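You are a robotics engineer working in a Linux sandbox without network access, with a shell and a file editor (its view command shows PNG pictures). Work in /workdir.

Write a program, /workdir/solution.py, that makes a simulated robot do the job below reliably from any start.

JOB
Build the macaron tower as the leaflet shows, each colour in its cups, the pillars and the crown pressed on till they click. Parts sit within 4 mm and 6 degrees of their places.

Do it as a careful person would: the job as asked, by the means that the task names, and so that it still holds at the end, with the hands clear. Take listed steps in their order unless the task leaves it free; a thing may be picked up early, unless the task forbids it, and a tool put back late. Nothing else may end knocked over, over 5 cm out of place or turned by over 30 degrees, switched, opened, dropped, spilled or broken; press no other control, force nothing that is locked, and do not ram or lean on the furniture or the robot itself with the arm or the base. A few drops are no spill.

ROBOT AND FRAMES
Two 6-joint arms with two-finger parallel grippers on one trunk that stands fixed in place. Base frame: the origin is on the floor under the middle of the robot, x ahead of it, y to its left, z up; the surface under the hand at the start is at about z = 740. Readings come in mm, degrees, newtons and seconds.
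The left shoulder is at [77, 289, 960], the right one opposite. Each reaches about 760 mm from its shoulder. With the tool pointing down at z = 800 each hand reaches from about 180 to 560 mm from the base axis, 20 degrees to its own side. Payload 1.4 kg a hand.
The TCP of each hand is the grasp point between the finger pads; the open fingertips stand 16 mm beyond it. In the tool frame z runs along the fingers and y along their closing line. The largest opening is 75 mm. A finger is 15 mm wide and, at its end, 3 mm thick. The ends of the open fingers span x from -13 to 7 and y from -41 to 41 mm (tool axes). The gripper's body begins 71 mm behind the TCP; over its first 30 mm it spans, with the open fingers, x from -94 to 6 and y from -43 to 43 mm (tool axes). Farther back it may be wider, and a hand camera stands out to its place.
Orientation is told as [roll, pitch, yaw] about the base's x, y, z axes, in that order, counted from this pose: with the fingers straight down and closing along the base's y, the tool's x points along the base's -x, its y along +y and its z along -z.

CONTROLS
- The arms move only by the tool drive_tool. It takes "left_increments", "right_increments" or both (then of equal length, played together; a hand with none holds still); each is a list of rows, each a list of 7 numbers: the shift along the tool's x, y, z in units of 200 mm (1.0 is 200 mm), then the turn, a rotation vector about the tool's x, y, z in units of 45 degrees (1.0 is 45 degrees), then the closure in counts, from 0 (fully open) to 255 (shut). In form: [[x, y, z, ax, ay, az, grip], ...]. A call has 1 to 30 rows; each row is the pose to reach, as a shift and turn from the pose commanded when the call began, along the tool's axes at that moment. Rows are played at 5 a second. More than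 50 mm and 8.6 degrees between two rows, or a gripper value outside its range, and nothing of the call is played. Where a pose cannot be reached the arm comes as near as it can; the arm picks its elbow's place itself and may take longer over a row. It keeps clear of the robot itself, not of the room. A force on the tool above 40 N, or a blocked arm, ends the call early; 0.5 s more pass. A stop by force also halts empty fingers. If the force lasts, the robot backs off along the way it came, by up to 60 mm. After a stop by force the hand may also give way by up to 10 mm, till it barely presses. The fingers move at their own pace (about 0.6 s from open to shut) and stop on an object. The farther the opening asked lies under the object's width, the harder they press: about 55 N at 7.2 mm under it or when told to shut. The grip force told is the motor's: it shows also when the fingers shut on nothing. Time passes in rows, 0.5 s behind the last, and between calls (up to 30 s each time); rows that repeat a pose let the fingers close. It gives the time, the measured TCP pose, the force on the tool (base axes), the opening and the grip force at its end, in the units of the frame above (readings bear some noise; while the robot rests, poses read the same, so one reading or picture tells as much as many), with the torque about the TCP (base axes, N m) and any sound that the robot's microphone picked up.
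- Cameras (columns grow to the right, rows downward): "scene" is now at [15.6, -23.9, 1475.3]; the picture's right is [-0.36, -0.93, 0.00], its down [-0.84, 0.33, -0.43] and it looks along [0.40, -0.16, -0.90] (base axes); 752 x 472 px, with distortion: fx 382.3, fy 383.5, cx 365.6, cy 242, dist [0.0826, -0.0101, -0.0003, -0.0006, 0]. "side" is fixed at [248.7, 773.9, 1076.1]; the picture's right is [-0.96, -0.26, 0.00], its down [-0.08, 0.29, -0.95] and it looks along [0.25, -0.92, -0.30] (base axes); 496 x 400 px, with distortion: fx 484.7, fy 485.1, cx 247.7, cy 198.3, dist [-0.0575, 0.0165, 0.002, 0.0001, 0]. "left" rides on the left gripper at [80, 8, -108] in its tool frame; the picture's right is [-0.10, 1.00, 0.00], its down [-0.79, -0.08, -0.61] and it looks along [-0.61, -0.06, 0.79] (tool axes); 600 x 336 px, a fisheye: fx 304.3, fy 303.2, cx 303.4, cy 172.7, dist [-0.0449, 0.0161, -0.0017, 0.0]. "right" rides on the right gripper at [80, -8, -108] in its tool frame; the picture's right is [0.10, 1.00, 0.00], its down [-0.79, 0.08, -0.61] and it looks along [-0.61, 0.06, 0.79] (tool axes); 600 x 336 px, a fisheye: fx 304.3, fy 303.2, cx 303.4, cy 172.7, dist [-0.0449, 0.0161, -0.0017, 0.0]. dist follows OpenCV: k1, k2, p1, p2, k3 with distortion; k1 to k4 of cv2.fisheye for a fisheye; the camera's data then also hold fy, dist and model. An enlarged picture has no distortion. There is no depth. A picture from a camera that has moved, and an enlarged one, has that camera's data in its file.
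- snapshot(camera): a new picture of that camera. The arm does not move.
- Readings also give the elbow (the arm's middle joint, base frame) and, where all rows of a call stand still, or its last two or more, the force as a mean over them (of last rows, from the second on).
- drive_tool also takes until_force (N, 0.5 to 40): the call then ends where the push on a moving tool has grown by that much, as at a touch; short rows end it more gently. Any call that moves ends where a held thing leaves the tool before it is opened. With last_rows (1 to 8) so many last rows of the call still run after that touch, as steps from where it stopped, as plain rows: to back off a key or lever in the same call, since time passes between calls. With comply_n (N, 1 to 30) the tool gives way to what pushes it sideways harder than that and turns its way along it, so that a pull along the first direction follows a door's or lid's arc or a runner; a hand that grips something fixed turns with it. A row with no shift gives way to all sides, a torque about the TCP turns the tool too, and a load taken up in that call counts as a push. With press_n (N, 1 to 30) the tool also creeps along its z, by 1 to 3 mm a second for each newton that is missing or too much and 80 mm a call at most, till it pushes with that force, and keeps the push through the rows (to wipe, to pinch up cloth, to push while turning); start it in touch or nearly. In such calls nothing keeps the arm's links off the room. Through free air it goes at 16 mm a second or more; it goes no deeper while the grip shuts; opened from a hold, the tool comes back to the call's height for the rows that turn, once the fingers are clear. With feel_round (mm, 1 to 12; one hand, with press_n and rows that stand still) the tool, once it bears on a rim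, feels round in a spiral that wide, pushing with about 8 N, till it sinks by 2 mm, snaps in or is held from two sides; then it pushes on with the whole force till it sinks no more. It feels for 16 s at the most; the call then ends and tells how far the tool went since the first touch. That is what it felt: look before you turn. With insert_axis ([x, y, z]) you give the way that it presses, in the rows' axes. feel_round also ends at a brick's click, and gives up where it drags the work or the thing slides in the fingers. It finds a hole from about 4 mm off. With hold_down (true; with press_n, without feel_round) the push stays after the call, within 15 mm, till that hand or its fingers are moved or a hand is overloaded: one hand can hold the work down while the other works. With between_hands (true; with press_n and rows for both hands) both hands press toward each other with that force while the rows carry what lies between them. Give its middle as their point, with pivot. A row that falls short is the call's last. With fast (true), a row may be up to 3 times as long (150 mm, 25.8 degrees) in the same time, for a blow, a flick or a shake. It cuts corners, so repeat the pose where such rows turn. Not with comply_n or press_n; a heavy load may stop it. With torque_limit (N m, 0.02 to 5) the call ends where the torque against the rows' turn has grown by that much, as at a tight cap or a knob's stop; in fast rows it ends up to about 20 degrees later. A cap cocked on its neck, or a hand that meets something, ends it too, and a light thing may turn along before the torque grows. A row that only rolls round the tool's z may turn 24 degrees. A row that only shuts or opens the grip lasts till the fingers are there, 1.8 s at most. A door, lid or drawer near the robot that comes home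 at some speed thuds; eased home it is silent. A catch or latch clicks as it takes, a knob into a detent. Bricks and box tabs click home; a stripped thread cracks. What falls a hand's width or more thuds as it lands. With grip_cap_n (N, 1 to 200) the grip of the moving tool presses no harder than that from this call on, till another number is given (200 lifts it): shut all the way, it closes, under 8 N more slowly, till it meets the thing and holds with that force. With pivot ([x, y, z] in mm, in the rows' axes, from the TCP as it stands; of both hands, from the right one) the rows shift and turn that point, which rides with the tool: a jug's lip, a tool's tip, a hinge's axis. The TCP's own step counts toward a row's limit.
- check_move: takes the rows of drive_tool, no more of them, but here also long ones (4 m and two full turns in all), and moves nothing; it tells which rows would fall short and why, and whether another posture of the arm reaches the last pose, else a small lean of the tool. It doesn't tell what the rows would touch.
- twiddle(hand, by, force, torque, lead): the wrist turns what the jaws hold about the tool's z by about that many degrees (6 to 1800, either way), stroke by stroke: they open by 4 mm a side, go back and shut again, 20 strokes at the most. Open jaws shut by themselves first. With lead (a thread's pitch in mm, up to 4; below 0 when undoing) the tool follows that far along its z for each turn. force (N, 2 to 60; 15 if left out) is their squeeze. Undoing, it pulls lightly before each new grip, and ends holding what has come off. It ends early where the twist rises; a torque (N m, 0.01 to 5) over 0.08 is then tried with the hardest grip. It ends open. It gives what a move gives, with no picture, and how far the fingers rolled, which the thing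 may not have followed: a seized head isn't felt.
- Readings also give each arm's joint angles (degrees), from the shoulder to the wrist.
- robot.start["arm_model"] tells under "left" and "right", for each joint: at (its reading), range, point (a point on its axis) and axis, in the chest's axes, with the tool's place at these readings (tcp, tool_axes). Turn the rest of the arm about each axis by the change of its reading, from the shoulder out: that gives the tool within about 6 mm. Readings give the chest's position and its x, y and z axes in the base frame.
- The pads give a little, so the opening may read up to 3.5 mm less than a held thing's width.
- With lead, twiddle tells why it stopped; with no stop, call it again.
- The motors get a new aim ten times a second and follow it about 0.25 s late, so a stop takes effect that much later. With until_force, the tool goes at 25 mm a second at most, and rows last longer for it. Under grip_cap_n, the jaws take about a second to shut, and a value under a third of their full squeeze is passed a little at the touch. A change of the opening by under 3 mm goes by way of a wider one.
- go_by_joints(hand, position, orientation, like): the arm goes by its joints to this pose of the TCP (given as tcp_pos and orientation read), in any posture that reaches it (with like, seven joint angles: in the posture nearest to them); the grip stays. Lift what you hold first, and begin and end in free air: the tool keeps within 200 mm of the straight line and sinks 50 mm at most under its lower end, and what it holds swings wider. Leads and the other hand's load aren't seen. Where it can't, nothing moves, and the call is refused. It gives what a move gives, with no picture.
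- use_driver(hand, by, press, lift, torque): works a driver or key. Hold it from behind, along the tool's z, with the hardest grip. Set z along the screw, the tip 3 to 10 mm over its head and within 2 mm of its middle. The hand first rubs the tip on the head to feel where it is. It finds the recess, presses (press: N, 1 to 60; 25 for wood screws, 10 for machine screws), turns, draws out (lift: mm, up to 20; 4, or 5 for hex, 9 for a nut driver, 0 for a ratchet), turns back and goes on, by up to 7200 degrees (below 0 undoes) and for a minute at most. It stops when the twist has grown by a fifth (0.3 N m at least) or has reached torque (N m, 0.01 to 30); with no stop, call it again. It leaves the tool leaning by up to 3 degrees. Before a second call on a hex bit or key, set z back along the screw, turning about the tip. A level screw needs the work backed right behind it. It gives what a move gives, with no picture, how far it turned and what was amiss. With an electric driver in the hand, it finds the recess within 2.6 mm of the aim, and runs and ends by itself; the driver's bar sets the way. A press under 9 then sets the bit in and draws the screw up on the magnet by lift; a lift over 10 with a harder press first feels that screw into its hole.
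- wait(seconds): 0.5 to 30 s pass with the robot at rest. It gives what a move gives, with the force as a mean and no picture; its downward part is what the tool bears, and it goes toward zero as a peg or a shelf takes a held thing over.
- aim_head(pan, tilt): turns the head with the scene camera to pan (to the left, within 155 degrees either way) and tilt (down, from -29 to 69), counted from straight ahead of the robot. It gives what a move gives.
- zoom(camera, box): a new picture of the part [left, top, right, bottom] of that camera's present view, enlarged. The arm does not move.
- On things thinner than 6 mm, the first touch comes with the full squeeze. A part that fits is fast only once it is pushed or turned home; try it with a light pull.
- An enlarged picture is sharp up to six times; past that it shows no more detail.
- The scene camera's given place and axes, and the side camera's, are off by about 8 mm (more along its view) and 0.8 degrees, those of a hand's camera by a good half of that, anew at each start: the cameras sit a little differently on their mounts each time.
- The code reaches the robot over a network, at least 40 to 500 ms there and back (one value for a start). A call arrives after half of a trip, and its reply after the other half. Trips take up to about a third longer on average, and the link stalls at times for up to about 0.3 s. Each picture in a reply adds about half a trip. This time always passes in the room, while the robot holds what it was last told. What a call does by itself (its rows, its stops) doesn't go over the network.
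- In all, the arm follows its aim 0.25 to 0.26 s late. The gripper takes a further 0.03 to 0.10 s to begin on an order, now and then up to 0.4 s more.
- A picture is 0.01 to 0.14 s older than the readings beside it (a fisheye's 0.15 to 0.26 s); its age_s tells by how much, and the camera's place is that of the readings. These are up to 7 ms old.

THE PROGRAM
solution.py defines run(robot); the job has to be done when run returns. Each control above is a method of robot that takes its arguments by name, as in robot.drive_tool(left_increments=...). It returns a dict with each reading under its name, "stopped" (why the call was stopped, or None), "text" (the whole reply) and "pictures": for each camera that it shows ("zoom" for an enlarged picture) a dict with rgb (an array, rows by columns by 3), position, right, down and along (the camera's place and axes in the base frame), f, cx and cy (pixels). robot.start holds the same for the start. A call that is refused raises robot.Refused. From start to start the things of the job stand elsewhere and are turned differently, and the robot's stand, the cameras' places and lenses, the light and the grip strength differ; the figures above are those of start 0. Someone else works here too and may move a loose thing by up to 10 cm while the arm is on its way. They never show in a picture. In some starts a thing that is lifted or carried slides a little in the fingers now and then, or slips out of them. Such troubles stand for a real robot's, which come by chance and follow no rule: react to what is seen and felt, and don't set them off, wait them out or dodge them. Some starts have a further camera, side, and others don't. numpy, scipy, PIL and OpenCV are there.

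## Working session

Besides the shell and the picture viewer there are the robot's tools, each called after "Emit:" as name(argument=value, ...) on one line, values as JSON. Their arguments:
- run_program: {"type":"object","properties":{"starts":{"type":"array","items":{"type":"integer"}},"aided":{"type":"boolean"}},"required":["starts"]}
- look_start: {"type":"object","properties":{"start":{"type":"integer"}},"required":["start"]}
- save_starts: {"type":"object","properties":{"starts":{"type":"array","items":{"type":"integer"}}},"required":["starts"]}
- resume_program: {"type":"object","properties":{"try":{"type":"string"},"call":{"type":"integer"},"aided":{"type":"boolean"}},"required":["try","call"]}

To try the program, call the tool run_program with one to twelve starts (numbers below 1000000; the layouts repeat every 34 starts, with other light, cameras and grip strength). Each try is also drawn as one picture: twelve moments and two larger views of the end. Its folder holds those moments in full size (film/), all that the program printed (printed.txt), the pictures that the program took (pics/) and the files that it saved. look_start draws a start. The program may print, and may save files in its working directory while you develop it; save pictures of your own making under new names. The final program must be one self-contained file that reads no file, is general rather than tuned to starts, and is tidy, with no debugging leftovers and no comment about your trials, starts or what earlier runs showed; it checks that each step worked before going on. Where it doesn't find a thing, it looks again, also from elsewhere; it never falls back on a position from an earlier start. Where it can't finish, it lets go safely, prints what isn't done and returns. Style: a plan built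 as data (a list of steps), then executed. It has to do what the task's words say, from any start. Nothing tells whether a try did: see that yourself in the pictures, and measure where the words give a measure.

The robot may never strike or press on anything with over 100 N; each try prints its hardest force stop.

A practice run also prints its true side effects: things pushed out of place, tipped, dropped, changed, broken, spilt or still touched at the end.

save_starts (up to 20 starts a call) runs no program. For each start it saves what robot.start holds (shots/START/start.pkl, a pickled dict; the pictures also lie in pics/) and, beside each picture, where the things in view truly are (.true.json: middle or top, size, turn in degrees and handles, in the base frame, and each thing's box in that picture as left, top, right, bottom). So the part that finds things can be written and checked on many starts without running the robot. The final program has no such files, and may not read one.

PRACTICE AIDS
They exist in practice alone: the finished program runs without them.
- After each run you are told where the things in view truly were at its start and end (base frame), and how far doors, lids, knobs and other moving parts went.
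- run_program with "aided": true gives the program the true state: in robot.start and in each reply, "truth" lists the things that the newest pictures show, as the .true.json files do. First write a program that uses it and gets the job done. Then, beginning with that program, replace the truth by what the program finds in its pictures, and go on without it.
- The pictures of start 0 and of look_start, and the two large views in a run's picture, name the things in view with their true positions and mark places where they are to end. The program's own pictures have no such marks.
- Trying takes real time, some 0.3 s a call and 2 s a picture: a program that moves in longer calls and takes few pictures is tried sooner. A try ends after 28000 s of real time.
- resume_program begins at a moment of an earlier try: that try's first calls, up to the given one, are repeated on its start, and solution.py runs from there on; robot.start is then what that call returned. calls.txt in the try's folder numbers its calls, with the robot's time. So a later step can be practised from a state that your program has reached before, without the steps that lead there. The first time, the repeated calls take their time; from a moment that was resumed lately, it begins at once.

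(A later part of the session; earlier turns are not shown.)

```bash
cd /workdir && ls && wc -l src/*.py && cat build.sh && cat src/60_survey.py
```

```text
__pycache__
bak
build.sh
dev
pics
runs
shots
solution.py
src
start0
    93 src/10_head.py
   181 src/20_geom.py
   338 src/30_view.py
   383 src/40_room.py
   297 src/50_hand.py
   171 src/60_survey.py
   237 src/70_grasp.py
   391 src/80_build.py
  2091 total
#!/bin/sh
# usage: build.sh [dev/tail.py]
cd /workdir
if [ -n "$1" ]; then cat src/*.py dev/wrap.py "$1" > solution.py; else cat src/*.py > solution.py; fi
python3 -m py_compile solution.py && wc -l solution.py
# ---------------------------------------------------------------------------------------------- getting to know the room

FINGER_BOX = [170, 60, 430, 320]
ROLLS = (0, 45, -45, 90, -90)
FIRST_LOOKS = ((250, -230, 1010, 0, 0), (300, -330, 1030, -10, 15), (230, -100, 1020, -20, 5),
               (270, -280, 1070, 0, 5), (280, -160, 1060, 15, 15))
SURVEY = {"right": ((310, -20), (330, -520), (560, -620)), "left": ((600, 90), (330, 100), (340, 290), (600, 290))}
SEARCH = {"right": ((330, -20), (330, -250), (330, -520), (560, -620), (520, -350), (540, -60)),
          "left": ((330, 100), (600, 90), (340, 290), (600, 290))}


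def colour_cast(view):
    """How far the camera shifts tints: the shift at which there is much both of the table's and of white."""
    samples, bins = tints(view.rgb[(view.value > 50) & (view.hand_mask == 0)]), np.linspace(-0.2, 0.2, 81)
    table, white = (cv2.GaussianBlur(np.histogram2d(*(samples - TINT[name]).T, (bins, bins))[0], (0, 0), 5)
                    for name in ("table", "white"))
    cast = bins[list(np.unravel_index(np.argmax(table * np.sqrt(white)), table.shape))]
    offsets = samples - TINT["table"]
    return np.median(offsets[np.linalg.norm(offsets - cast, axis=1) < 0.07], axis=0)


def sight_base(view):
    for guess in plate_guesses(view, "base", view.hand_mask):
        fit = fit_part(view, "base", guess, [30, 30, 30, 9, 9, 9], reach=5.0)
        if fit.share > 0.7 and fit.count > 180:
            return fit
    return None


def sightings_of(room, views):
    """Each thing's place in each view that shows it well."""
    for view, thing in itertools.product(views, room.things):
        if view.shows(thing.pose.p):
            spread = [30, 30, 30, 9, 9, 9] if thing.shape.colour == "white" else [30, 30, 30, 1, 1, 1]
            fit = sight(room, view, thing, spread, 8.0)
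            if fit.share > 0.7 and fit.count > (120 if thing.shape.colour == "white" else 32):
                yield view, thing, fit


def calibrate(room, sightings, views):
    """Fits the arms' errors and the things' places so that all sightings agree and show things standing level."""
    hands = list({view.hand.name: view.hand for view, _, _ in sightings}.values())
    things = list({id(thing): thing for _, thing, _ in sightings}.values())
    size = len(ERRORS_LIKELY)
    data = []
    for view, thing, fit in sightings:
        white = thing.shape.colour == "white"
        floor = [0.7, 0.7, 0.7, 0.2, 0.2, 0.15] if white else [1, 1, 1, 2, 2, 90]
        doubt = np.linalg.inv(fit.information + 1e-4 * np.eye(6)) + np.diag(floor) ** 2
        sight = unit(fit.pose.p - view.camera.p)
        doubt[:3, :3] += np.outer(sight, sight) * (0.004 if white else 0.03) ** 2 * np.sum((fit.pose.p - view.camera.p) ** 2)
        data.append((view, thing, view.tool.inverse() @ fit.pose, np.linalg.inv(np.linalg.cholesky(doubt))))
    for width in (30, 6, 3, 3):
        slopes = {}
        for view in views:
            view.place()
            nudged = (true_pose(view.hand.name, view.joints, view.hand.errors + way) for way in 0.01 * np.eye(size))
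            slopes[id(view)] = np.array([view.tool.change_to(pose) for pose in nudged]).T / 0.01
        spread = np.r_[np.tile(ERRORS_SPREAD, len(hands)), np.tile([100, 100, 100, 100], len(things))]
        spread[size * len(hands) + 2::4] = [1.5 if thing.name in FLAVOURS else 0.3 for thing in things]
        matrix = [np.diag(1 / spread)]
        misses = [np.r_[np.concatenate([ERRORS_LIKELY - hand.errors for hand in hands]),
                        np.ravel([[0, 0, room.ground(t.pose.p) - t.pose.p[2], 0] for t in things])] / spread]
        for view, thing, relative, weight in data:
            pose, slope = view.tool @ relative, slopes[id(view)]
            yaw = pose.yaw - wrap(pose.yaw - thing.pose.yaw, 360 / max(len(thing.shape.cups), 1))
            miss = weight @ pose.change_to(Pose(thing.pose.p, about_z(yaw)))
            row = np.zeros((6, len(spread)))
            first = size * hands.index(view.hand)
            row[:, first:first + size] = slope
            row[:3, first:first + size] += np.cross(np.radians(slope[3:].T), pose.p - view.tool.p).T
            row[[0, 1, 2, 5], size * len(hands) + 4 * things.index(thing) + np.arange(4)] = -1
            trust = (1 + miss @ miss / width ** 2) ** -0.5
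            matrix.append(trust * weight @ row)
            misses.append(trust * miss)
        change = np.linalg.lstsq(np.vstack(matrix), np.concatenate(misses), rcond=None)[0]
        for index, hand in enumerate(hands):
            hand.errors = hand.errors + change[size * index:size * (index + 1)]
        for thing, (x, y, z, yaw) in zip(things, change[size * len(hands):].reshape(-1, 4)):
            thing.pose = thing.pose.nudged([x, y, z, 0, 0, yaw])
    for view in views:
        view.place()


def viewpoints(hand, point, distances, rolls=(0,), pitches=(0, 12, 25), margin=30):
    """Free poses from which the hand sees a point, with their joint angles."""
    bearing, clear = heading(point - SHOULDER[hand.name]), hand.clearance()
    for distance, pitch, roll, swing in itertools.product(distances, pitches, rolls, (0, 25, -25)):
        pose = hand.pose_to_see(point, distance, tool_axes(bearing + swing, pitch, roll))
        q = hand.joints_for(pose, 8.0)
        if (q is not None and q[2] > 35 and pose.p[0] > 190 and hand.room.is_in_sight(pose.at(hand.mount.p), point)
                and clear(q) > margin):
            yield pose, q


def look_at(hand, point, distances=(380, 320, 450, 540), rolls=ROLLS):
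    """Takes a picture of a point from wherever the hand can get to; None where it cannot."""
    for roll in rolls:
        for pose, _ in viewpoints(hand, point, distances, (roll,)):
            hand.travel(pose)
            return hand.look()
    return None


def prepare(hand, sightings, views):
    """Calibrates a hand's camera and, by sightings of the base, its arm."""
    room = hand.room
    if room.things:
        poses = [pose for pose, _ in viewpoints(hand, room.one("base").pose.p, (400, 460, 540), pitches=(15, 30, 40))]
    else:
        poses = [Pose([x, y, z], tool_axes(bearing, pitch)) for x, y, z, bearing, pitch in FIRST_LOOKS]
    for pose in poses[:6]:
        hand.travel(pose)
        hand.mount, error = fit_mount(hand.look(FINGER_BOX), nominal_mount(hand.name))
        view = hand.look()
        hand.cast = colour_cast(view)
        fit = error < 2 and sight_base(view)
        if fit:
            views.append(view)
            break
    else:
        raise Trouble(f"the {hand.name} camera does not show both its fingers and the base")
    if not room.things:
        room.things.append(Thing("base", Pose([*fit.pose.p[:2], TABLE], about_z(fit.pose.yaw))))
        room.leaflet = Pose([fit.pose.p[0] + 90, 0, TABLE])
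    base = room.one("base")
    sightings.append((view, base, fit))
    calibrate(room, sightings, views)
    options = list(viewpoints(hand, base.pose.p, (260, 330, 400, 480), (-85, -45, 0, 45, 85), (-12, 5, 22, 38)))
    visited = [view.joints]
    for _ in range(min(len(options), 5)):
        visited.append(max((q for _, q in options), key=lambda q: min(
            np.linalg.norm((q - other) * [1.5, 1, 1, 1, 1.5, 0.4]) for other in visited)))
    for q in sorted(visited[1:], key=lambda q: q[5]):
        hand.follow(hand.route(q))
        views.append(hand.look())
        fit = sight_base(views[-1])
        if fit:
            sightings.append((views[-1], base, fit))
    calibrate(room, sightings, views)


def map_out(room, views):
    """Finds everything that the views show. The things found refine the calibration, and with that the small
    ones are sought afresh. Tells whether the furniture was found."""
    for _ in range(3):
        find_furniture(room, views)
        room.things = [thing for thing in room.things if thing.shape.colour == "white"]
        find_missing(room, views)
        calibrate(room, list(sightings_of(room, views)), views)
    return find_furniture(room, views)


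def overview(hand, places):
    views = [look_at(hand, np.array([x, y, TABLE])) for x, y in places[hand.name]]
    hand.park()
    return list(filter(None, views))


def survey(room, right, left):
    """Calibrates both hands and finds everything on the table."""
    sightings, views = [], []
    left.park()
    for hand in right, left:
        prepare(hand, sightings, views)
        views += overview(hand, SURVEY)
    if not (map_out(room, views) or map_out(room, views + overview(right, SEARCH) + overview(left, SEARCH))):
        raise Trouble("the tray and the leaflet are not to be made out")
    room.unexplored_top = TABLE
```

```bash
cd /workdir && cat src/10_head.py src/20_geom.py
```

```text
"""Builds the macaron tower that the leaflet shows.

Each hand camera is calibrated against its own fingers, and each arm against the tower's base. Things are
found by colour and then located by fitting their outlines. The right hand builds; whatever lies beyond its
easy reach is first brought nearer. Lengths are in mm and angles in degrees.
"""
import contextlib
import functools
import itertools
import re
from collections import Counter
from dataclasses import dataclass

import cv2
import numpy as np
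from scipy.linalg import block_diag
from scipy.ndimage import distance_transform_edt, map_coordinates
from scipy.optimize import least_squares
from scipy.spatial.transform import Rotation

# ---------------------------------------------------------------------------------------------- the job

# The leaflet's steps. A cup's angle is counted round the tower, as in the leaflet's view from above.
PLAN = [
    ("fill", "pink", "base", 0), ("fill", "yellow", "base", 60), ("fill", "pink", "base", 120),
    ("fill", "yellow", "base", 180), ("fill", "pink", "base", 240), ("fill", "yellow", "base", 300),
    ("press", "long pillar", "base"),
    ("stack", "large tier", "long pillar"),
    ("fill", "green", "large tier", 45), ("fill", "brown", "large tier", 135),
    ("fill", "green", "large tier", 225), ("fill", "brown", "large tier", 315),
    ("press", "short pillar", "large tier"),
    ("stack", "small tier", "short pillar"),
    ("fill", "purple", "small tier", 30), ("fill", "purple", "small tier", 150),
    ("fill", "purple", "small tier", 270),
    ("press", "crown", "small tier"),
    ("fill", "blue", "crown", 0),
]

TABLE = 740.0
STAND_FRONT, STAND_BOTTOM, STAND_TOP, STAND_HALF_WIDTH, MAST_RADIUS = 155.0, 790.0, 852.0, 435.0, 60.0
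UP = np.array([0.0, 0.0, 1.0])


@dataclass(frozen=True)
class Shape:
    """A round part. Its origin is the middle of its underside; a solid is a list of (radius, height)."""
    colour: str
    solids: tuple
    cups: tuple = ()
    cup_circle: float = 0.0
    floor: float = 0.0        # the height of the cups' floors
    seat: float = 0.0         # the height at which the tower's next part sits

    @property
    def radius(self):
        return max(r for solid in self.solids for r, _ in solid)

    @property
    def height(self):
        return max(z for solid in self.solids for _, z in solid)


def cylinder(radius, low, high, bevel=0.7):
    return (radius, low), (radius, high - bevel), (radius - bevel, high)


def pillar(body):
    return Shape("gold", (cylinder(12.7, 0, body), cylinder(7.7, body, body + 22, 1.2),
                          cylinder(5.7, body + 22, body + 35.7, 1.2)), seat=body)


CUP_INNER, CUP_LIP, CUP_OUTER, CUP_HEIGHT = 17.3, 22.5, 23.7, 5.0
RING = cylinder(CUP_OUTER, 0, CUP_HEIGHT)
MACARON = ((10, 0), (17, 2), (19.5, 4.6), (20.6, 8), (20.6, 18), (19.5, 21.4), (17, 24), (10, 26))
FLAVOURS = ("pink", "yellow", "green", "brown", "purple", "blue")
ON_EDGE = {f"{flavour} on edge": flavour for flavour in FLAVOURS}      # as a macaron may land when it has slipped
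SHAPES = {
    "base": Shape("white", (((97.6, 0),) + cylinder(99, 2, 18, 2), cylinder(15.5, 18, 30), cylinder(5.6, 30, 44, 1.2)),
                  (0, 60, 120, 180, 240, 300), 68.0, 18.0, 30.0),
    "large tier": Shape("white", (cylinder(80, 0, 5), cylinder(15, 5, 22)), (45, 135, 225, 315), 52.0, 5.0, 22.0),
    "small tier": Shape("white", (cylinder(70, 0, 5), cylinder(15, 5, 22)), (30, 150, 270), 42.0, 5.0, 22.0),
    "long pillar": pillar(52.5),
    "short pillar": pillar(38),
    "crown": Shape("gold", (cylinder(12.7, 0, 36), cylinder(24.3, 36, 44, 1)), (0,), 0.0, 39.5),
    **{flavour: Shape(flavour, (MACARON,)) for flavour in FLAVOURS},
    **{name: Shape(flavour, (cylinder(22, 0, 41),)) for name, flavour in ON_EDGE.items()},
}


class Trouble(Exception):
    """A step did not come off."""


# ---------------------------------------------------------------------------------------------- geometry

def turn(vector):
    """The rotation matrix of a rotation vector."""
    return Rotation.from_rotvec(vector, degrees=True).as_matrix()


def turn_of(matrix):
    return Rotation.from_matrix(matrix).as_rotvec(degrees=True)


def about_x(angle):
    c, s = np.cos(np.radians(angle)), np.sin(np.radians(angle))
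    return np.array([[1, 0, 0], [0, c, -s], [0, s, c]])


def about_y(angle):
    c, s = np.cos(np.radians(angle)), np.sin(np.radians(angle))
    return np.array([[c, 0, s], [0, 1, 0], [-s, 0, c]])


def about_z(angle):
    c, s = np.cos(np.radians(angle)), np.sin(np.radians(angle))
    return np.array([[c, -s, 0], [s, c, 0], [0, 0, 1]])


def unit(vectors):
    return vectors / (np.linalg.norm(vectors, axis=-1, keepdims=True) + 1e-12)


def heading(vector):
    return np.degrees(np.arctan2(vector[1], vector[0]))


def toward(angle):
    return about_z(angle)[:, 0]


def wrap(angle, period=360):
    return (angle + period / 2) % period - period / 2


def flat_distance(a, b):
    return float(np.hypot(a[0] - b[0], a[1] - b[1]))


def circle(count):
    angles = np.linspace(0, 2 * np.pi, count, endpoint=False)
    return np.stack([np.cos(angles), np.sin(angles), 0 * angles], -1)


class Pose:
    """A place p and axes R (as columns)."""

    def __init__(self, p, R=None):
        self.p = np.array(p, float)
        self.R = np.eye(3) if R is None else R

    def __matmul__(self, other):
        return Pose(self.at(other.p), self.R @ other.R)

    def at(self, points):
        return np.asarray(points, float) @ self.R.T + self.p

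    def local(self, points):
        return (np.asarray(points, float) - self.p) @ self.R

    def inverse(self):
        return Pose(-self.p @ self.R, self.R.T)

    def shifted(self, shift):
        return Pose(self.p + shift, self.R)

    def nudged(self, change):
        return Pose(self.p + change[:3], turn(change[3:6]) @ self.R)

    def change_to(self, other):
        return np.r_[other.p - self.p, turn_of(other.R @ self.R.T)]

    @property
    def yaw(self):
        return heading(self.R[:, 0])

    @property
    def tilt(self):
        return np.degrees(np.arccos(np.clip(self.R[2, 2], -1, 1)))


def upright(pose):
    return Pose(pose.p, about_z(pose.yaw))


# ---------------------------------------------------------------------------------------------- the arms' joints

TOOL_DOWN = np.diag([-1.0, 1.0, -1.0])
SIDE = {"left": -1, "right": 1}
SHOULDER = {"left": np.array([60.0, 300.0, 960.0]), "right": np.array([60.0, -300.0, 960.0])}
UPPER_ARM, FOREARM, WRIST = 264.0, np.array([245.0, 0.0, 60.0]), 74.0
WRIST_TO_TCP = np.array([44.0, 0.0, 166.3])
JOINT_RANGE = np.array([[-148, 173], [-88, 118], [2, 175], [-88, 88], [2, 178], [-118, 118]])


def tool_axes(bearing, pitch, roll=0.0):
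    """The fingers point down, are swung out by pitch toward the bearing, and rolled about their own length."""
    return about_z(bearing) @ about_y(-pitch) @ about_z(roll) @ TOOL_DOWN


def chain(hand, q):
    """The tool's pose and the places of shoulder, elbow, forearm's end and wrist at the joint angles q."""
    side = SIDE[hand]
    plane = about_z(side * q[0])
    shoulder = SHOULDER[hand] + 20 * plane[:, 0]
    elbow = shoulder + UPPER_ARM * (plane @ about_y(q[1]))[:, 2]
    knuckle = elbow + plane @ about_y(q[1] + q[2] - 90) @ FOREARM
    axes = plane @ about_y(q[1] + q[2] + q[3] - 180)
    wrist = knuckle - WRIST * axes[:, 2]
    tool = axes @ about_x(-side * (q[4] - 90)) @ about_z(-side * q[5]) @ TOOL_DOWN
    return Pose(wrist + tool @ WRIST_TO_TCP, tool), (shoulder, elbow, knuckle, wrist), axes


def forward(hand, q):
    return chain(hand, q)[0]


def inverse(hand, pose):
    """The joint angles, elbow up, that come nearest to a pose."""
    side = SIDE[hand]
    wrist = pose.at(-WRIST_TO_TCP) - SHOULDER[hand]
    bearing = heading(wrist)
    m = about_z(-bearing) @ pose.R @ TOOL_DOWN
    pitch = np.arctan2(m[0, 2], m[2, 2])
    swing, spin = np.degrees([np.arcsin(-m[1, 2]), np.arctan2(m[1, 0], m[1, 1])])
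    out, up = np.hypot(wrist[0], wrist[1]) - 20 + WRIST * np.sin(pitch), wrist[2] + WRIST * np.cos(pitch)
    fore = np.linalg.norm(FOREARM)
    span = np.clip(np.hypot(out, up), 60, UPPER_ARM + fore - 0.01)
    lift = np.arctan2(out, up) - np.arccos((UPPER_ARM ** 2 + span ** 2 - fore ** 2) / (2 * UPPER_ARM * span))
    bend = (np.pi - np.arccos((UPPER_ARM ** 2 + fore ** 2 - span ** 2) / (2 * UPPER_ARM * fore))
            + np.arctan2(FOREARM[2], FOREARM[0]))
    lift, bend, pitch = np.degrees([lift, bend, pitch])
    return np.array([side * bearing, lift, bend, pitch + 180 - lift - bend, 90 - side * swing, -side * spin])


def gravity_arms(hand, q):
    """How hard the arm's weight turns each joint; about 1 at full stretch."""
    tool, joints, axes = chain(hand, q)
    middles = np.vstack([(np.array(joints[:-1]) + joints[1:]) / 2, tool.at([-44, 0, -110])])
    masses = np.array([1.4, 1.2, 0.7, 0.8])
    moments = np.array([masses[k:] @ (middles[k:] - joint) for k, joint in enumerate(joints)])
    torques = moments[:, [1, 0, 2]] * [-1, 1, 0]
    return np.r_[0, torques[:3] @ axes[:, 1] / [1500, 650, 130], -SIDE[hand] * torques[3] @ axes[:, 0] / 45, 0]


def gripper_spheres(opening):
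    """Spheres (x, y, z, radius) that cover the gripper and its camera, in tool axes."""
    front = [(7, 0, 16), (7, 3, 16), (7, 0, 8), (7, 4.5, 8), (7, 0, 0), (7, 6, 0), (7, 7, -8), (7, 0, -16),
             (7, 10, -16), (7, 13, -24), (7, 0, -32), (7, 17, -32), (7, 27, -46), (7, 0, -48), (7, 28, -62)]
    back = [(-1, 3, 16), (-8, 0, 16), (-8, 3, 16), (-15, 2, 8), (-22, 3, 0), (-22, 7, -12), (-30, 3, -9),
            (-38, 4, -18), (-25, 14, -32), (-47, 5, -27), (-57, 6, -36), (-35, 24, -52), (-75, 10, -46),
            (-65, 24, -54), (-94, 0, -52), (-94, 22, -54)]
    finger = np.c_[np.array(front + back) + [0, opening / 2, 0], np.zeros(len(front + back))]
    finger[:, 3] = np.clip(-0.08 * finger[:, 2], 0, 4)
    palm = [(x, y, -86, 20) for x in (-78, -44, -10) for y in (-28, 0, 28)]
    barrel = [(-44, 0, z, 35) for z in (-115, -145, -175)]
    rod = [(x, 0, -119, 8) for x in (0, 15, 30, 45, 60)]
    return np.vstack([finger, finger * [1, -1, 1, 1], palm, barrel, rod])


def arm_spheres(hand, q, tool_spheres):
    """Spheres that cover the tool, the links from the elbow on, and the shoulder with the upper arm."""
    tool, (shoulder, elbow, knuckle, wrist), axes = chain(hand, q)
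    links = np.vstack([np.c_[np.linspace(elbow, knuckle, 6), np.full(6, 55)], np.r_[(knuckle + wrist) / 2, 45],
                       np.r_[wrist + 50 * axes[:, 0], 40], np.r_[wrist + 78 * axes[:, 0], 40]])
    root = np.vstack([np.r_[SHOULDER[hand] - 40 * UP, 60], np.c_[np.linspace(shoulder, elbow, 7)[:4], [62, 55, 50, 50]]])
    return np.c_[tool.at(tool_spheres[:, :3]), tool_spheres[:, 3]], links, root


def apart(spheres, others):
    """Each sphere's distance from the nearest of the others."""
    return (np.linalg.norm(spheres[:, None, :3] - others[:, :3], axis=-1) - others[:, 3]).min(1) - spheres[:, 3]
```

```bash
cd /workdir && cat src/30_view.py
```

```text
# ---------------------------------------------------------------------------------------------- pictures

# Tints as (log red/green, log blue/green), with the table's own tint as the point of reference.
TINT = {name: np.array(tint) for name, tint in {
    "table": (-0.15, 0.10), "white": (0.03, -0.08), "gold": (0.25, -0.83), "pink": (0.50, 0.12),
    "yellow": (0.14, -0.84), "green": (-0.22, -0.56), "brown": (0.35, -0.31), "purple": (0.25, 0.37),
    "blue": (-0.42, 0.21)}.items()}
GOLDEN = {"gold", "yellow", "brown"}


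def least_likeness(colour):
    """Gold mirrors what is round it, and so may look faint."""
    return 0.15 if colour == "gold" else 0.3


def finger_outline(opening):
    """The two fingers' outlines as the hand camera sees them, in tool axes."""
    one = np.array([(7, 16.0, -32), (7, 12.7, -24), (7, 9.3, -16), (7, 6.8, -8), (7, 5.5, 0), (7, 4.15, 8),
                    (7, 2.85, 15), (7, 2.4, 16), (7, 0, 16), (-2.5, 0, 16), (-6.2, 0, 13), (-10.9, 0, 8),
                    (-17.7, 0, 0), (-24.7, 0, -10), (-30.9, 0, -20), (-37.3, 0, -30)]) + [0, opening / 2, 0]
    return one, one * [1, -1, 1]


def square(size):
    return np.ones((size, size), np.uint8)


def tints(rgb):
    logs = np.log(rgb + 4)
    return np.stack([logs[..., 0] - logs[..., 1], logs[..., 2] - logs[..., 1]], -1)


class View:
    """A hand camera's picture, with the camera's calibrated pose."""

    def __init__(self, picture, hand):
        self.hand, self.joints, self.opening = hand, hand.joints, hand.opening
        self.place()
        self.focal = np.array([picture["f"], picture.get("fy", picture["f"])])
        self.centre = np.array([picture["cx"], picture["cy"]])
        self.bend = picture["dist"] if picture.get("model") == "fisheye" else None
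        self.rgb = cv2.GaussianBlur(picture["rgb"].astype(np.float32), (0, 0), 0.8)
        self.shape = self.rgb.shape[:2]
        self.hand_mask = self.mask_hand()

    @property
    def value(self):
        return self.rgb.max(-1)

    def place(self):
        self.tool = self.hand.pose_at(self.joints)
        self.camera = self.tool @ self.hand.mount

    def fisheye_gain(self, angle):
        return 1 + sum(k * angle ** (2 * i + 2) for i, k in enumerate(self.bend))

    def project(self, points, camera=None):
        local = (camera or self.camera).local(points)
        if self.bend is None:
            return local[..., :2] / np.maximum(local[..., 2:], 1.0) * self.focal + self.centre
        off = np.hypot(local[..., 0], local[..., 1]) + 1e-9
        angle = np.minimum(np.arctan2(off, local[..., 2]), 1.6)
        return local[..., :2] * (angle * self.fisheye_gain(angle) / off)[..., None] * self.focal + self.centre

    def rays(self, pixels):
        xy = (np.asarray(pixels, float) - self.centre) / self.focal
        if self.bend is None:
            return unit(np.concatenate([xy, np.ones_like(xy[..., :1])], -1)) @ self.camera.R.T
        angle = bent = np.linalg.norm(xy, axis=-1, keepdims=True) + 1e-9
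        for _ in range(5):
            angle = bent / self.fisheye_gain(angle)
        return np.concatenate([xy * np.sin(angle) / bent, np.cos(angle)], -1) @ self.camera.R.T

    def on_level(self, pixels, z):
        rays = self.rays(pixels)
        return self.camera.p + rays * (z - self.camera.p[2]) / np.minimum(rays[..., 2:], -1e-3)

    def shows(self, point):
        column, row = self.project(point)
        return (0 < column < self.shape[1] and 0 < row < self.shape[0]
                and flat_distance(point, self.camera.p) < 2.2 * (self.camera.p[2] - point[2])
                and self.hand.room.is_in_sight(self.camera.p, point))

    def scale(self, point):
        """Pixels for each mm at a point."""
        across = unit(np.cross(point - self.camera.p, self.camera.R[:, 1]))
        return float(np.linalg.norm(self.project(point + across) - self.project(point)))

    def sample(self, image, pixels, outside=0.0):
        return map_coordinates(image, [pixels[..., 1], pixels[..., 0]], order=1, cval=outside, output=float)

    def measure(self, colour, rgb):
        """Two measures of a colour. The likeness is 1 on that colour, 0 on white or on the table and less on other
        colours. The strength grows in step with the colour's share of a pixel, so it is true to edges."""
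        origin = TINT["table" if colour in ("blue", "white") else "white"]
        span = np.linalg.norm(TINT[colour] - origin)
        way, origin = (TINT[colour] - origin) / span, origin + self.hand.cast
        offset = tints(rgb) - origin
        aside = np.maximum(np.abs(offset @ [way[1], -way[0]]) - 0.2 * span, 0)
        likeness = np.maximum(np.minimum(offset @ way, span) - aside, -0.5 * span) / span
        return likeness, ((rgb[..., ::2] + 4) * np.exp(-origin) - rgb[..., 1:2] - 4) @ way

    def likeness(self, colour):
        return self.measure(colour, self.rgb)[0].astype(np.float32)

    def mask_hand(self):
        mask, margin = np.zeros(self.shape, np.uint8), self.focal[0] / 110
        for side, outline in zip((1, -1), finger_outline(self.opening)):
            root = np.array([(-48, 0, -45), (-60, 0, -60), (7, 0, -60), (7, 30, -60), (7, 27, -46)])
            root = (root + [0, self.opening / 2, 0]) * [1, side, 1]
            self.paint(mask, [self.project(self.tool.at(np.vstack([outline, root])))], margin)
        palm = [(7, y, -56) for y in np.linspace(-62, 62, 9)] + [(30, y, -100) for y in np.linspace(62, -62, 9)]
        self.paint(mask, [self.project(self.tool.at(palm))], margin)
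        mask[self.value < 10] = 1
        return mask

    def paint(self, mask, borders, margin=0.0, value=1):
        """Marks the area between the borders, and a margin of so many pixels round it."""
        borders = [np.round(np.clip(border, -4000, 4000)).astype(np.int32) for border in borders]
        cv2.fillPoly(mask, borders, value)
        if margin > 0.5:
            cv2.polylines(mask, borders, True, value, 2 * round(margin))

    def far_to_near(self, pieces):
        """The pieces in an order in which each may cover those before it."""
        plates = sorted((piece for piece in pieces if piece.is_plate), key=lambda plate: -plate.radius)

        def key(piece):
            foot = next((plate for plate in plates if flat_distance(plate.pose.p, piece.pose.p) < plate.radius), piece)
            return -flat_distance(self.camera.p, foot.pose.p), piece.level, -flat_distance(self.camera.p, piece.pose.p)

        return sorted(pieces, key=key)

    def hidden(self, scene=(), piece=None):
        """Where a piece of a scene cannot be made out: behind the hand or other pieces, or before its like."""
        mask, in_front = np.zeros(self.shape, np.uint8), piece is None
        for other in scene:
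            if other is piece:
                in_front = True
            elif in_front or other.colour == piece.colour or {other.colour, piece.colour} <= GOLDEN:
                doubt = 0.5 if other.solid is RING or piece and np.array_equal(other.pose.p, piece.pose.p) else 1.5
                self.paint(mask, other.borders(self), doubt * self.focal[0] / np.linalg.norm(other.pose.p - self.camera.p))
            else:
                self.paint(mask, other.borders(self), 0, 0)
        return mask | self.hand_mask


# ---------------------------------------------------------------------------------------------- outlines

@functools.lru_cache(maxsize=None)
def cloud(solid):
    ring = circle(96 if solid[0][0] > 50 else 48)
    return np.vstack([ring * radius + UP * z for radius, z in solid])


class Piece:
    """One solid of a part, or the ring of one of its cups."""

    def __init__(self, colour, solid, pose, level):
        self.colour, self.solid, self.pose, self.level = colour, solid, pose, level
        self.points, self.radius, self.drawn = pose.at(cloud(solid)), max(r for r, _ in solid), None
        self.is_plate = self.radius > 50

    def moved(self, motion):
        return Piece(self.colour, self.solid, motion @ self.pose, self.level)

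    def hole(self, view):
        """The edge of what shows through a ring, and the ring's outward directions there."""
        eye, ways = self.pose.local(view.camera.p), circle(32)
        steep = ways @ eye - CUP_INNER > eye[2] * (CUP_LIP - CUP_INNER) / CUP_HEIGHT
        return self.pose.at(np.where(steep[:, None], ways * CUP_LIP + UP * CUP_HEIGHT, ways * CUP_INNER)), ways

    def borders(self, view):
        if self.drawn is None:
            self.drawn = [cv2.convexHull(view.project(self.points).astype(np.float32))[:, 0]]
            if self.solid is RING:
                self.drawn.append(view.project(self.hole(view)[0]))
        return self.drawn

    def edges(self, view):
        """Points along its edges, and the edges' outward normals in the picture."""
        count = 36 if self.solid is RING else 96 if self.is_plate else 72 if self.solid is MACARON else 48
        points, normals = silhouette(view, self.points, count)
        if self.solid is not RING:
            return points, normals
        inner, ways = self.hole(view)
        tangents = unit(view.project(inner + np.cross(UP, ways) @ self.pose.R.T) - view.project(inner))
        return np.vstack([points, inner]), np.vstack([normals, tangents[:, ::-1] * [1, -1]])


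def pieces_of(name, pose):
    shape, level = SHAPES[name], pose.p[2]
    if name in ON_EDGE:
        return [Piece(shape.colour, MACARON, pose @ Pose([0, 13, 20.6], about_x(90)), level)]
    pieces = [Piece("gold" if solid[0][0] < 10 else shape.colour, solid, pose, level + solid[0][1])
              for solid in shape.solids]
    if shape.colour == "white":
        pieces += [Piece("gold", RING, pose @ Pose(middle), level + 0.5) for middle in cup_places(name)]
    return pieces


def cup_places(name):
    shape = SHAPES[name]
    return [toward(angle) * shape.cup_circle + UP * shape.floor for angle in shape.cups]


def silhouette(view, points, count):
    """Points along the outline of a convex cloud, and the outline's outward normals in the picture."""
    pixels = view.project(points)
    order = cv2.convexHull(pixels.astype(np.float32), returnPoints=False)[:, 0]
    order = np.r_[order, order[0]]
    length = np.r_[0, np.cumsum(np.linalg.norm(np.diff(pixels[order], axis=0), axis=1))]
    at = np.linspace(0, length[-1], count, endpoint=False)

    def along(values, where):
        return np.stack([np.interp(where % (length[-1] + 1e-9), length, v) for v in values[order].T], -1)

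    step = length[-1] / count / 3
    tangents = unit(along(pixels, at + step) - along(pixels, at - step))
    normals = tangents[:, ::-1] * [1, -1]
    if np.sum(normals * (along(pixels, at) - pixels.mean(0))) < 0:
        normals = -normals
    return along(points, at), normals


def find_edges(view, colour, pixels, normals, reach, hidden):
    """Looks along each normal for the place where the colour ends. Gives the offsets, and which can be seen
    and which were found."""
    steps = np.arange(-reach - 3, reach + 3.1, 0.5)
    line = pixels[:, None] + steps[:, None] * normals[:, None]
    like, strength = view.measure(colour, np.stack([view.sample(view.rgb[..., k], line) for k in range(3)], -1))
    blocked = view.sample(hidden, line, 1.0) > 0
    slope = strength[:, 3:-5] - strength[:, 5:-3]
    usable = (like[:, :-8] > np.maximum(like[:, 8:] + 0.25, least_likeness(colour))) & ~blocked[:, 4:-4] & ~blocked[:, 8:]
    steps = steps[4:-4]
    merit = slope / (np.abs(strength[:, :-8]) + 10) * (1 - 0.3 * (steps / steps[-1]) ** 2)
    peaks = (slope[:, 1:-1] >= slope[:, :-2]) & (slope[:, 1:-1] >= slope[:, 2:])
    usable[:, 1:-1] &= peaks
    best = np.argmax(np.where(usable, merit, -1)[:, 1:-1], axis=1) + 1
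    rows = np.arange(len(best))
    before, peak, after = (slope[rows, best + k] for k in (-1, 0, 1))
    offsets = steps[best] + 0.5 * np.clip(0.5 * (before - after) / (before - 2 * peak + after - 1e-9), -1, 1)
    return offsets, ~blocked[:, blocked.shape[1] // 2], usable[rows, best]


def trace_edges(view, pieces, others, reach):
    """For each point on the pieces' edges: the point, its normal, how far off the picture has that edge, whether
    it ought to show, whether it does, and whether it is a ring's."""
    found, scene = [], view.far_to_near(pieces + others)
    for piece in pieces:
        if piece.colour != "white" or piece.is_plate:
            points, normals = piece.edges(view)
            offsets, visible, shown = find_edges(view, piece.colour, view.project(points), normals, reach,
                                                 view.hidden(scene, piece))
            keep = shown | (piece.colour != "white")
            found.append([v[keep] for v in (points, normals, offsets, visible, shown,
                                            np.full(len(points), piece.solid is RING))])
    return [np.concatenate(values) for values in zip(*found)]


@dataclass
class Fit:
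    pose: Pose
    visible: int = 0              # how many of the outline's points ought to show
    count: int = 0                # at how many of them an edge lies
    information: np.ndarray = None

    @property
    def share(self):
        return self.count / max(self.visible, self.count, 1)

    @property
    def good(self):
        return self.share > 0.6 and self.count > 14


def fit_outline(view, pieces, guess, spread, others=(), reach=5.0, axes=np.eye(3)):
    """Moves pieces that stand at a guessed pose onto the picture's edges. spread says how far the place (3) and
    the turn (3) may lie from the guess, along the given axes; the other pieces stay where they are."""
    scale, pose, fit = view.scale(guess.p), guess, Fit(guess)
    noise = 0.5 + 0.25 * scale
    root = block_diag(axes, axes, 1) / np.maximum(np.r_[spread, 0.4], 1e-3)
    prior = root @ root.T
    for span in (reach, reach, reach / 2, 1.5, 1.2):
        motion = pose @ guess.inverse()
        moved = [piece.moved(motion) for piece in pieces]
        points, normals, offsets, visible, shown, ring = trace_edges(view, moved, list(others), max(2.0, span * scale))
        if shown.sum() < 10:
            return Fit(guess, visible.sum())
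        points, normals, offsets = points[shown], normals[shown], offsets[shown]
        pixels, local = view.project(points), pose.local(points)
        slopes = np.stack([np.sum((view.project(pose.nudged(0.01 * way).at(local)) - pixels) * normals, 1) / 0.01
                           for way in np.eye(6)] + [ring[shown]], -1)
        pull = prior @ np.r_[pose.change_to(guess), 0]
        change = np.zeros(7)
        for width in (4, 2, 1, 1, 1):
            weights = 1 / (1 + ((offsets - slopes @ change) / (width * noise)) ** 2) / (2 * noise) ** 2
            information = slopes.T @ (slopes * weights[:, None])
            change = np.linalg.solve(information + prior, slopes.T @ (weights * offsets) + pull)
        pose = pose.nudged(change)
        count = int(np.sum(np.abs(offsets - slopes @ change) < 1.6 * noise))
        information = information[:6, :6] - np.outer(information[6, :6], information[6, :6]) / (information + prior)[6, 6]
        fit = Fit(pose, visible.sum(), count, information)
    return fit


def fit_part(view, name, guess, spread, others=(), reach=5.0, axes=np.eye(3)):
    return fit_outline(view, pieces_of(name, guess), guess, spread, others, reach, axes)


def nominal_mount(hand):
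    side = SIDE[hand]
    along, right = unit(np.array([-0.609, 0.0605 * side, 0.791])), np.array([0.0975 * side, 0.995, 0.0])
    right = unit(right - along * (right @ along))
    return Pose([80, -8 * side, -108], np.array([right, np.cross(along, right), along]).T)


def fit_mount(view, mount):
    """The camera's true place on the hand, from where the open fingers show; and the fit's error in pixels."""
    low, high = np.percentile(view.value, [12, 70])
    core = cv2.morphologyEx((view.value < 0.65 * low + 0.35 * high).astype(np.uint8), cv2.MORPH_OPEN, square(5))
    _, labels = cv2.connectedComponents(core)
    dark = (cv2.dilate(core * np.isin(labels, labels[-1]), square(7)) > 0) & (view.value < (low + high) / 2)
    distance = np.where(dark, 0.5 - distance_transform_edt(dark), distance_transform_edt(~dark) - 0.5)
    distance = cv2.GaussianBlur(distance, (0, 0), 0.7)
    points = np.vstack([np.linspace(a, b, 4, endpoint=False) for outline in finger_outline(view.opening)
                        for a, b in zip(outline, outline[1:])])

    def misses(change):
        return view.sample(distance, view.project(points, mount.nudged(change)), 10.0)

    grid = [np.r_[shift, 0, 0, 0] for shift in itertools.product(range(-15, 16, 3), repeat=3)]
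    grid.sort(key=lambda change: np.minimum(np.abs(misses(change)), 15).sum())
    change = min((least_squares(lambda x: np.r_[misses(x) / 2, x[:3] / 5, x[3:] / 0.08], start, loss="soft_l1", f_scale=0.5)
                  for start in grid[:6]), key=lambda result: result.cost).x
    return mount.nudged(change), float(np.percentile(np.abs(misses(change)), 70))
```

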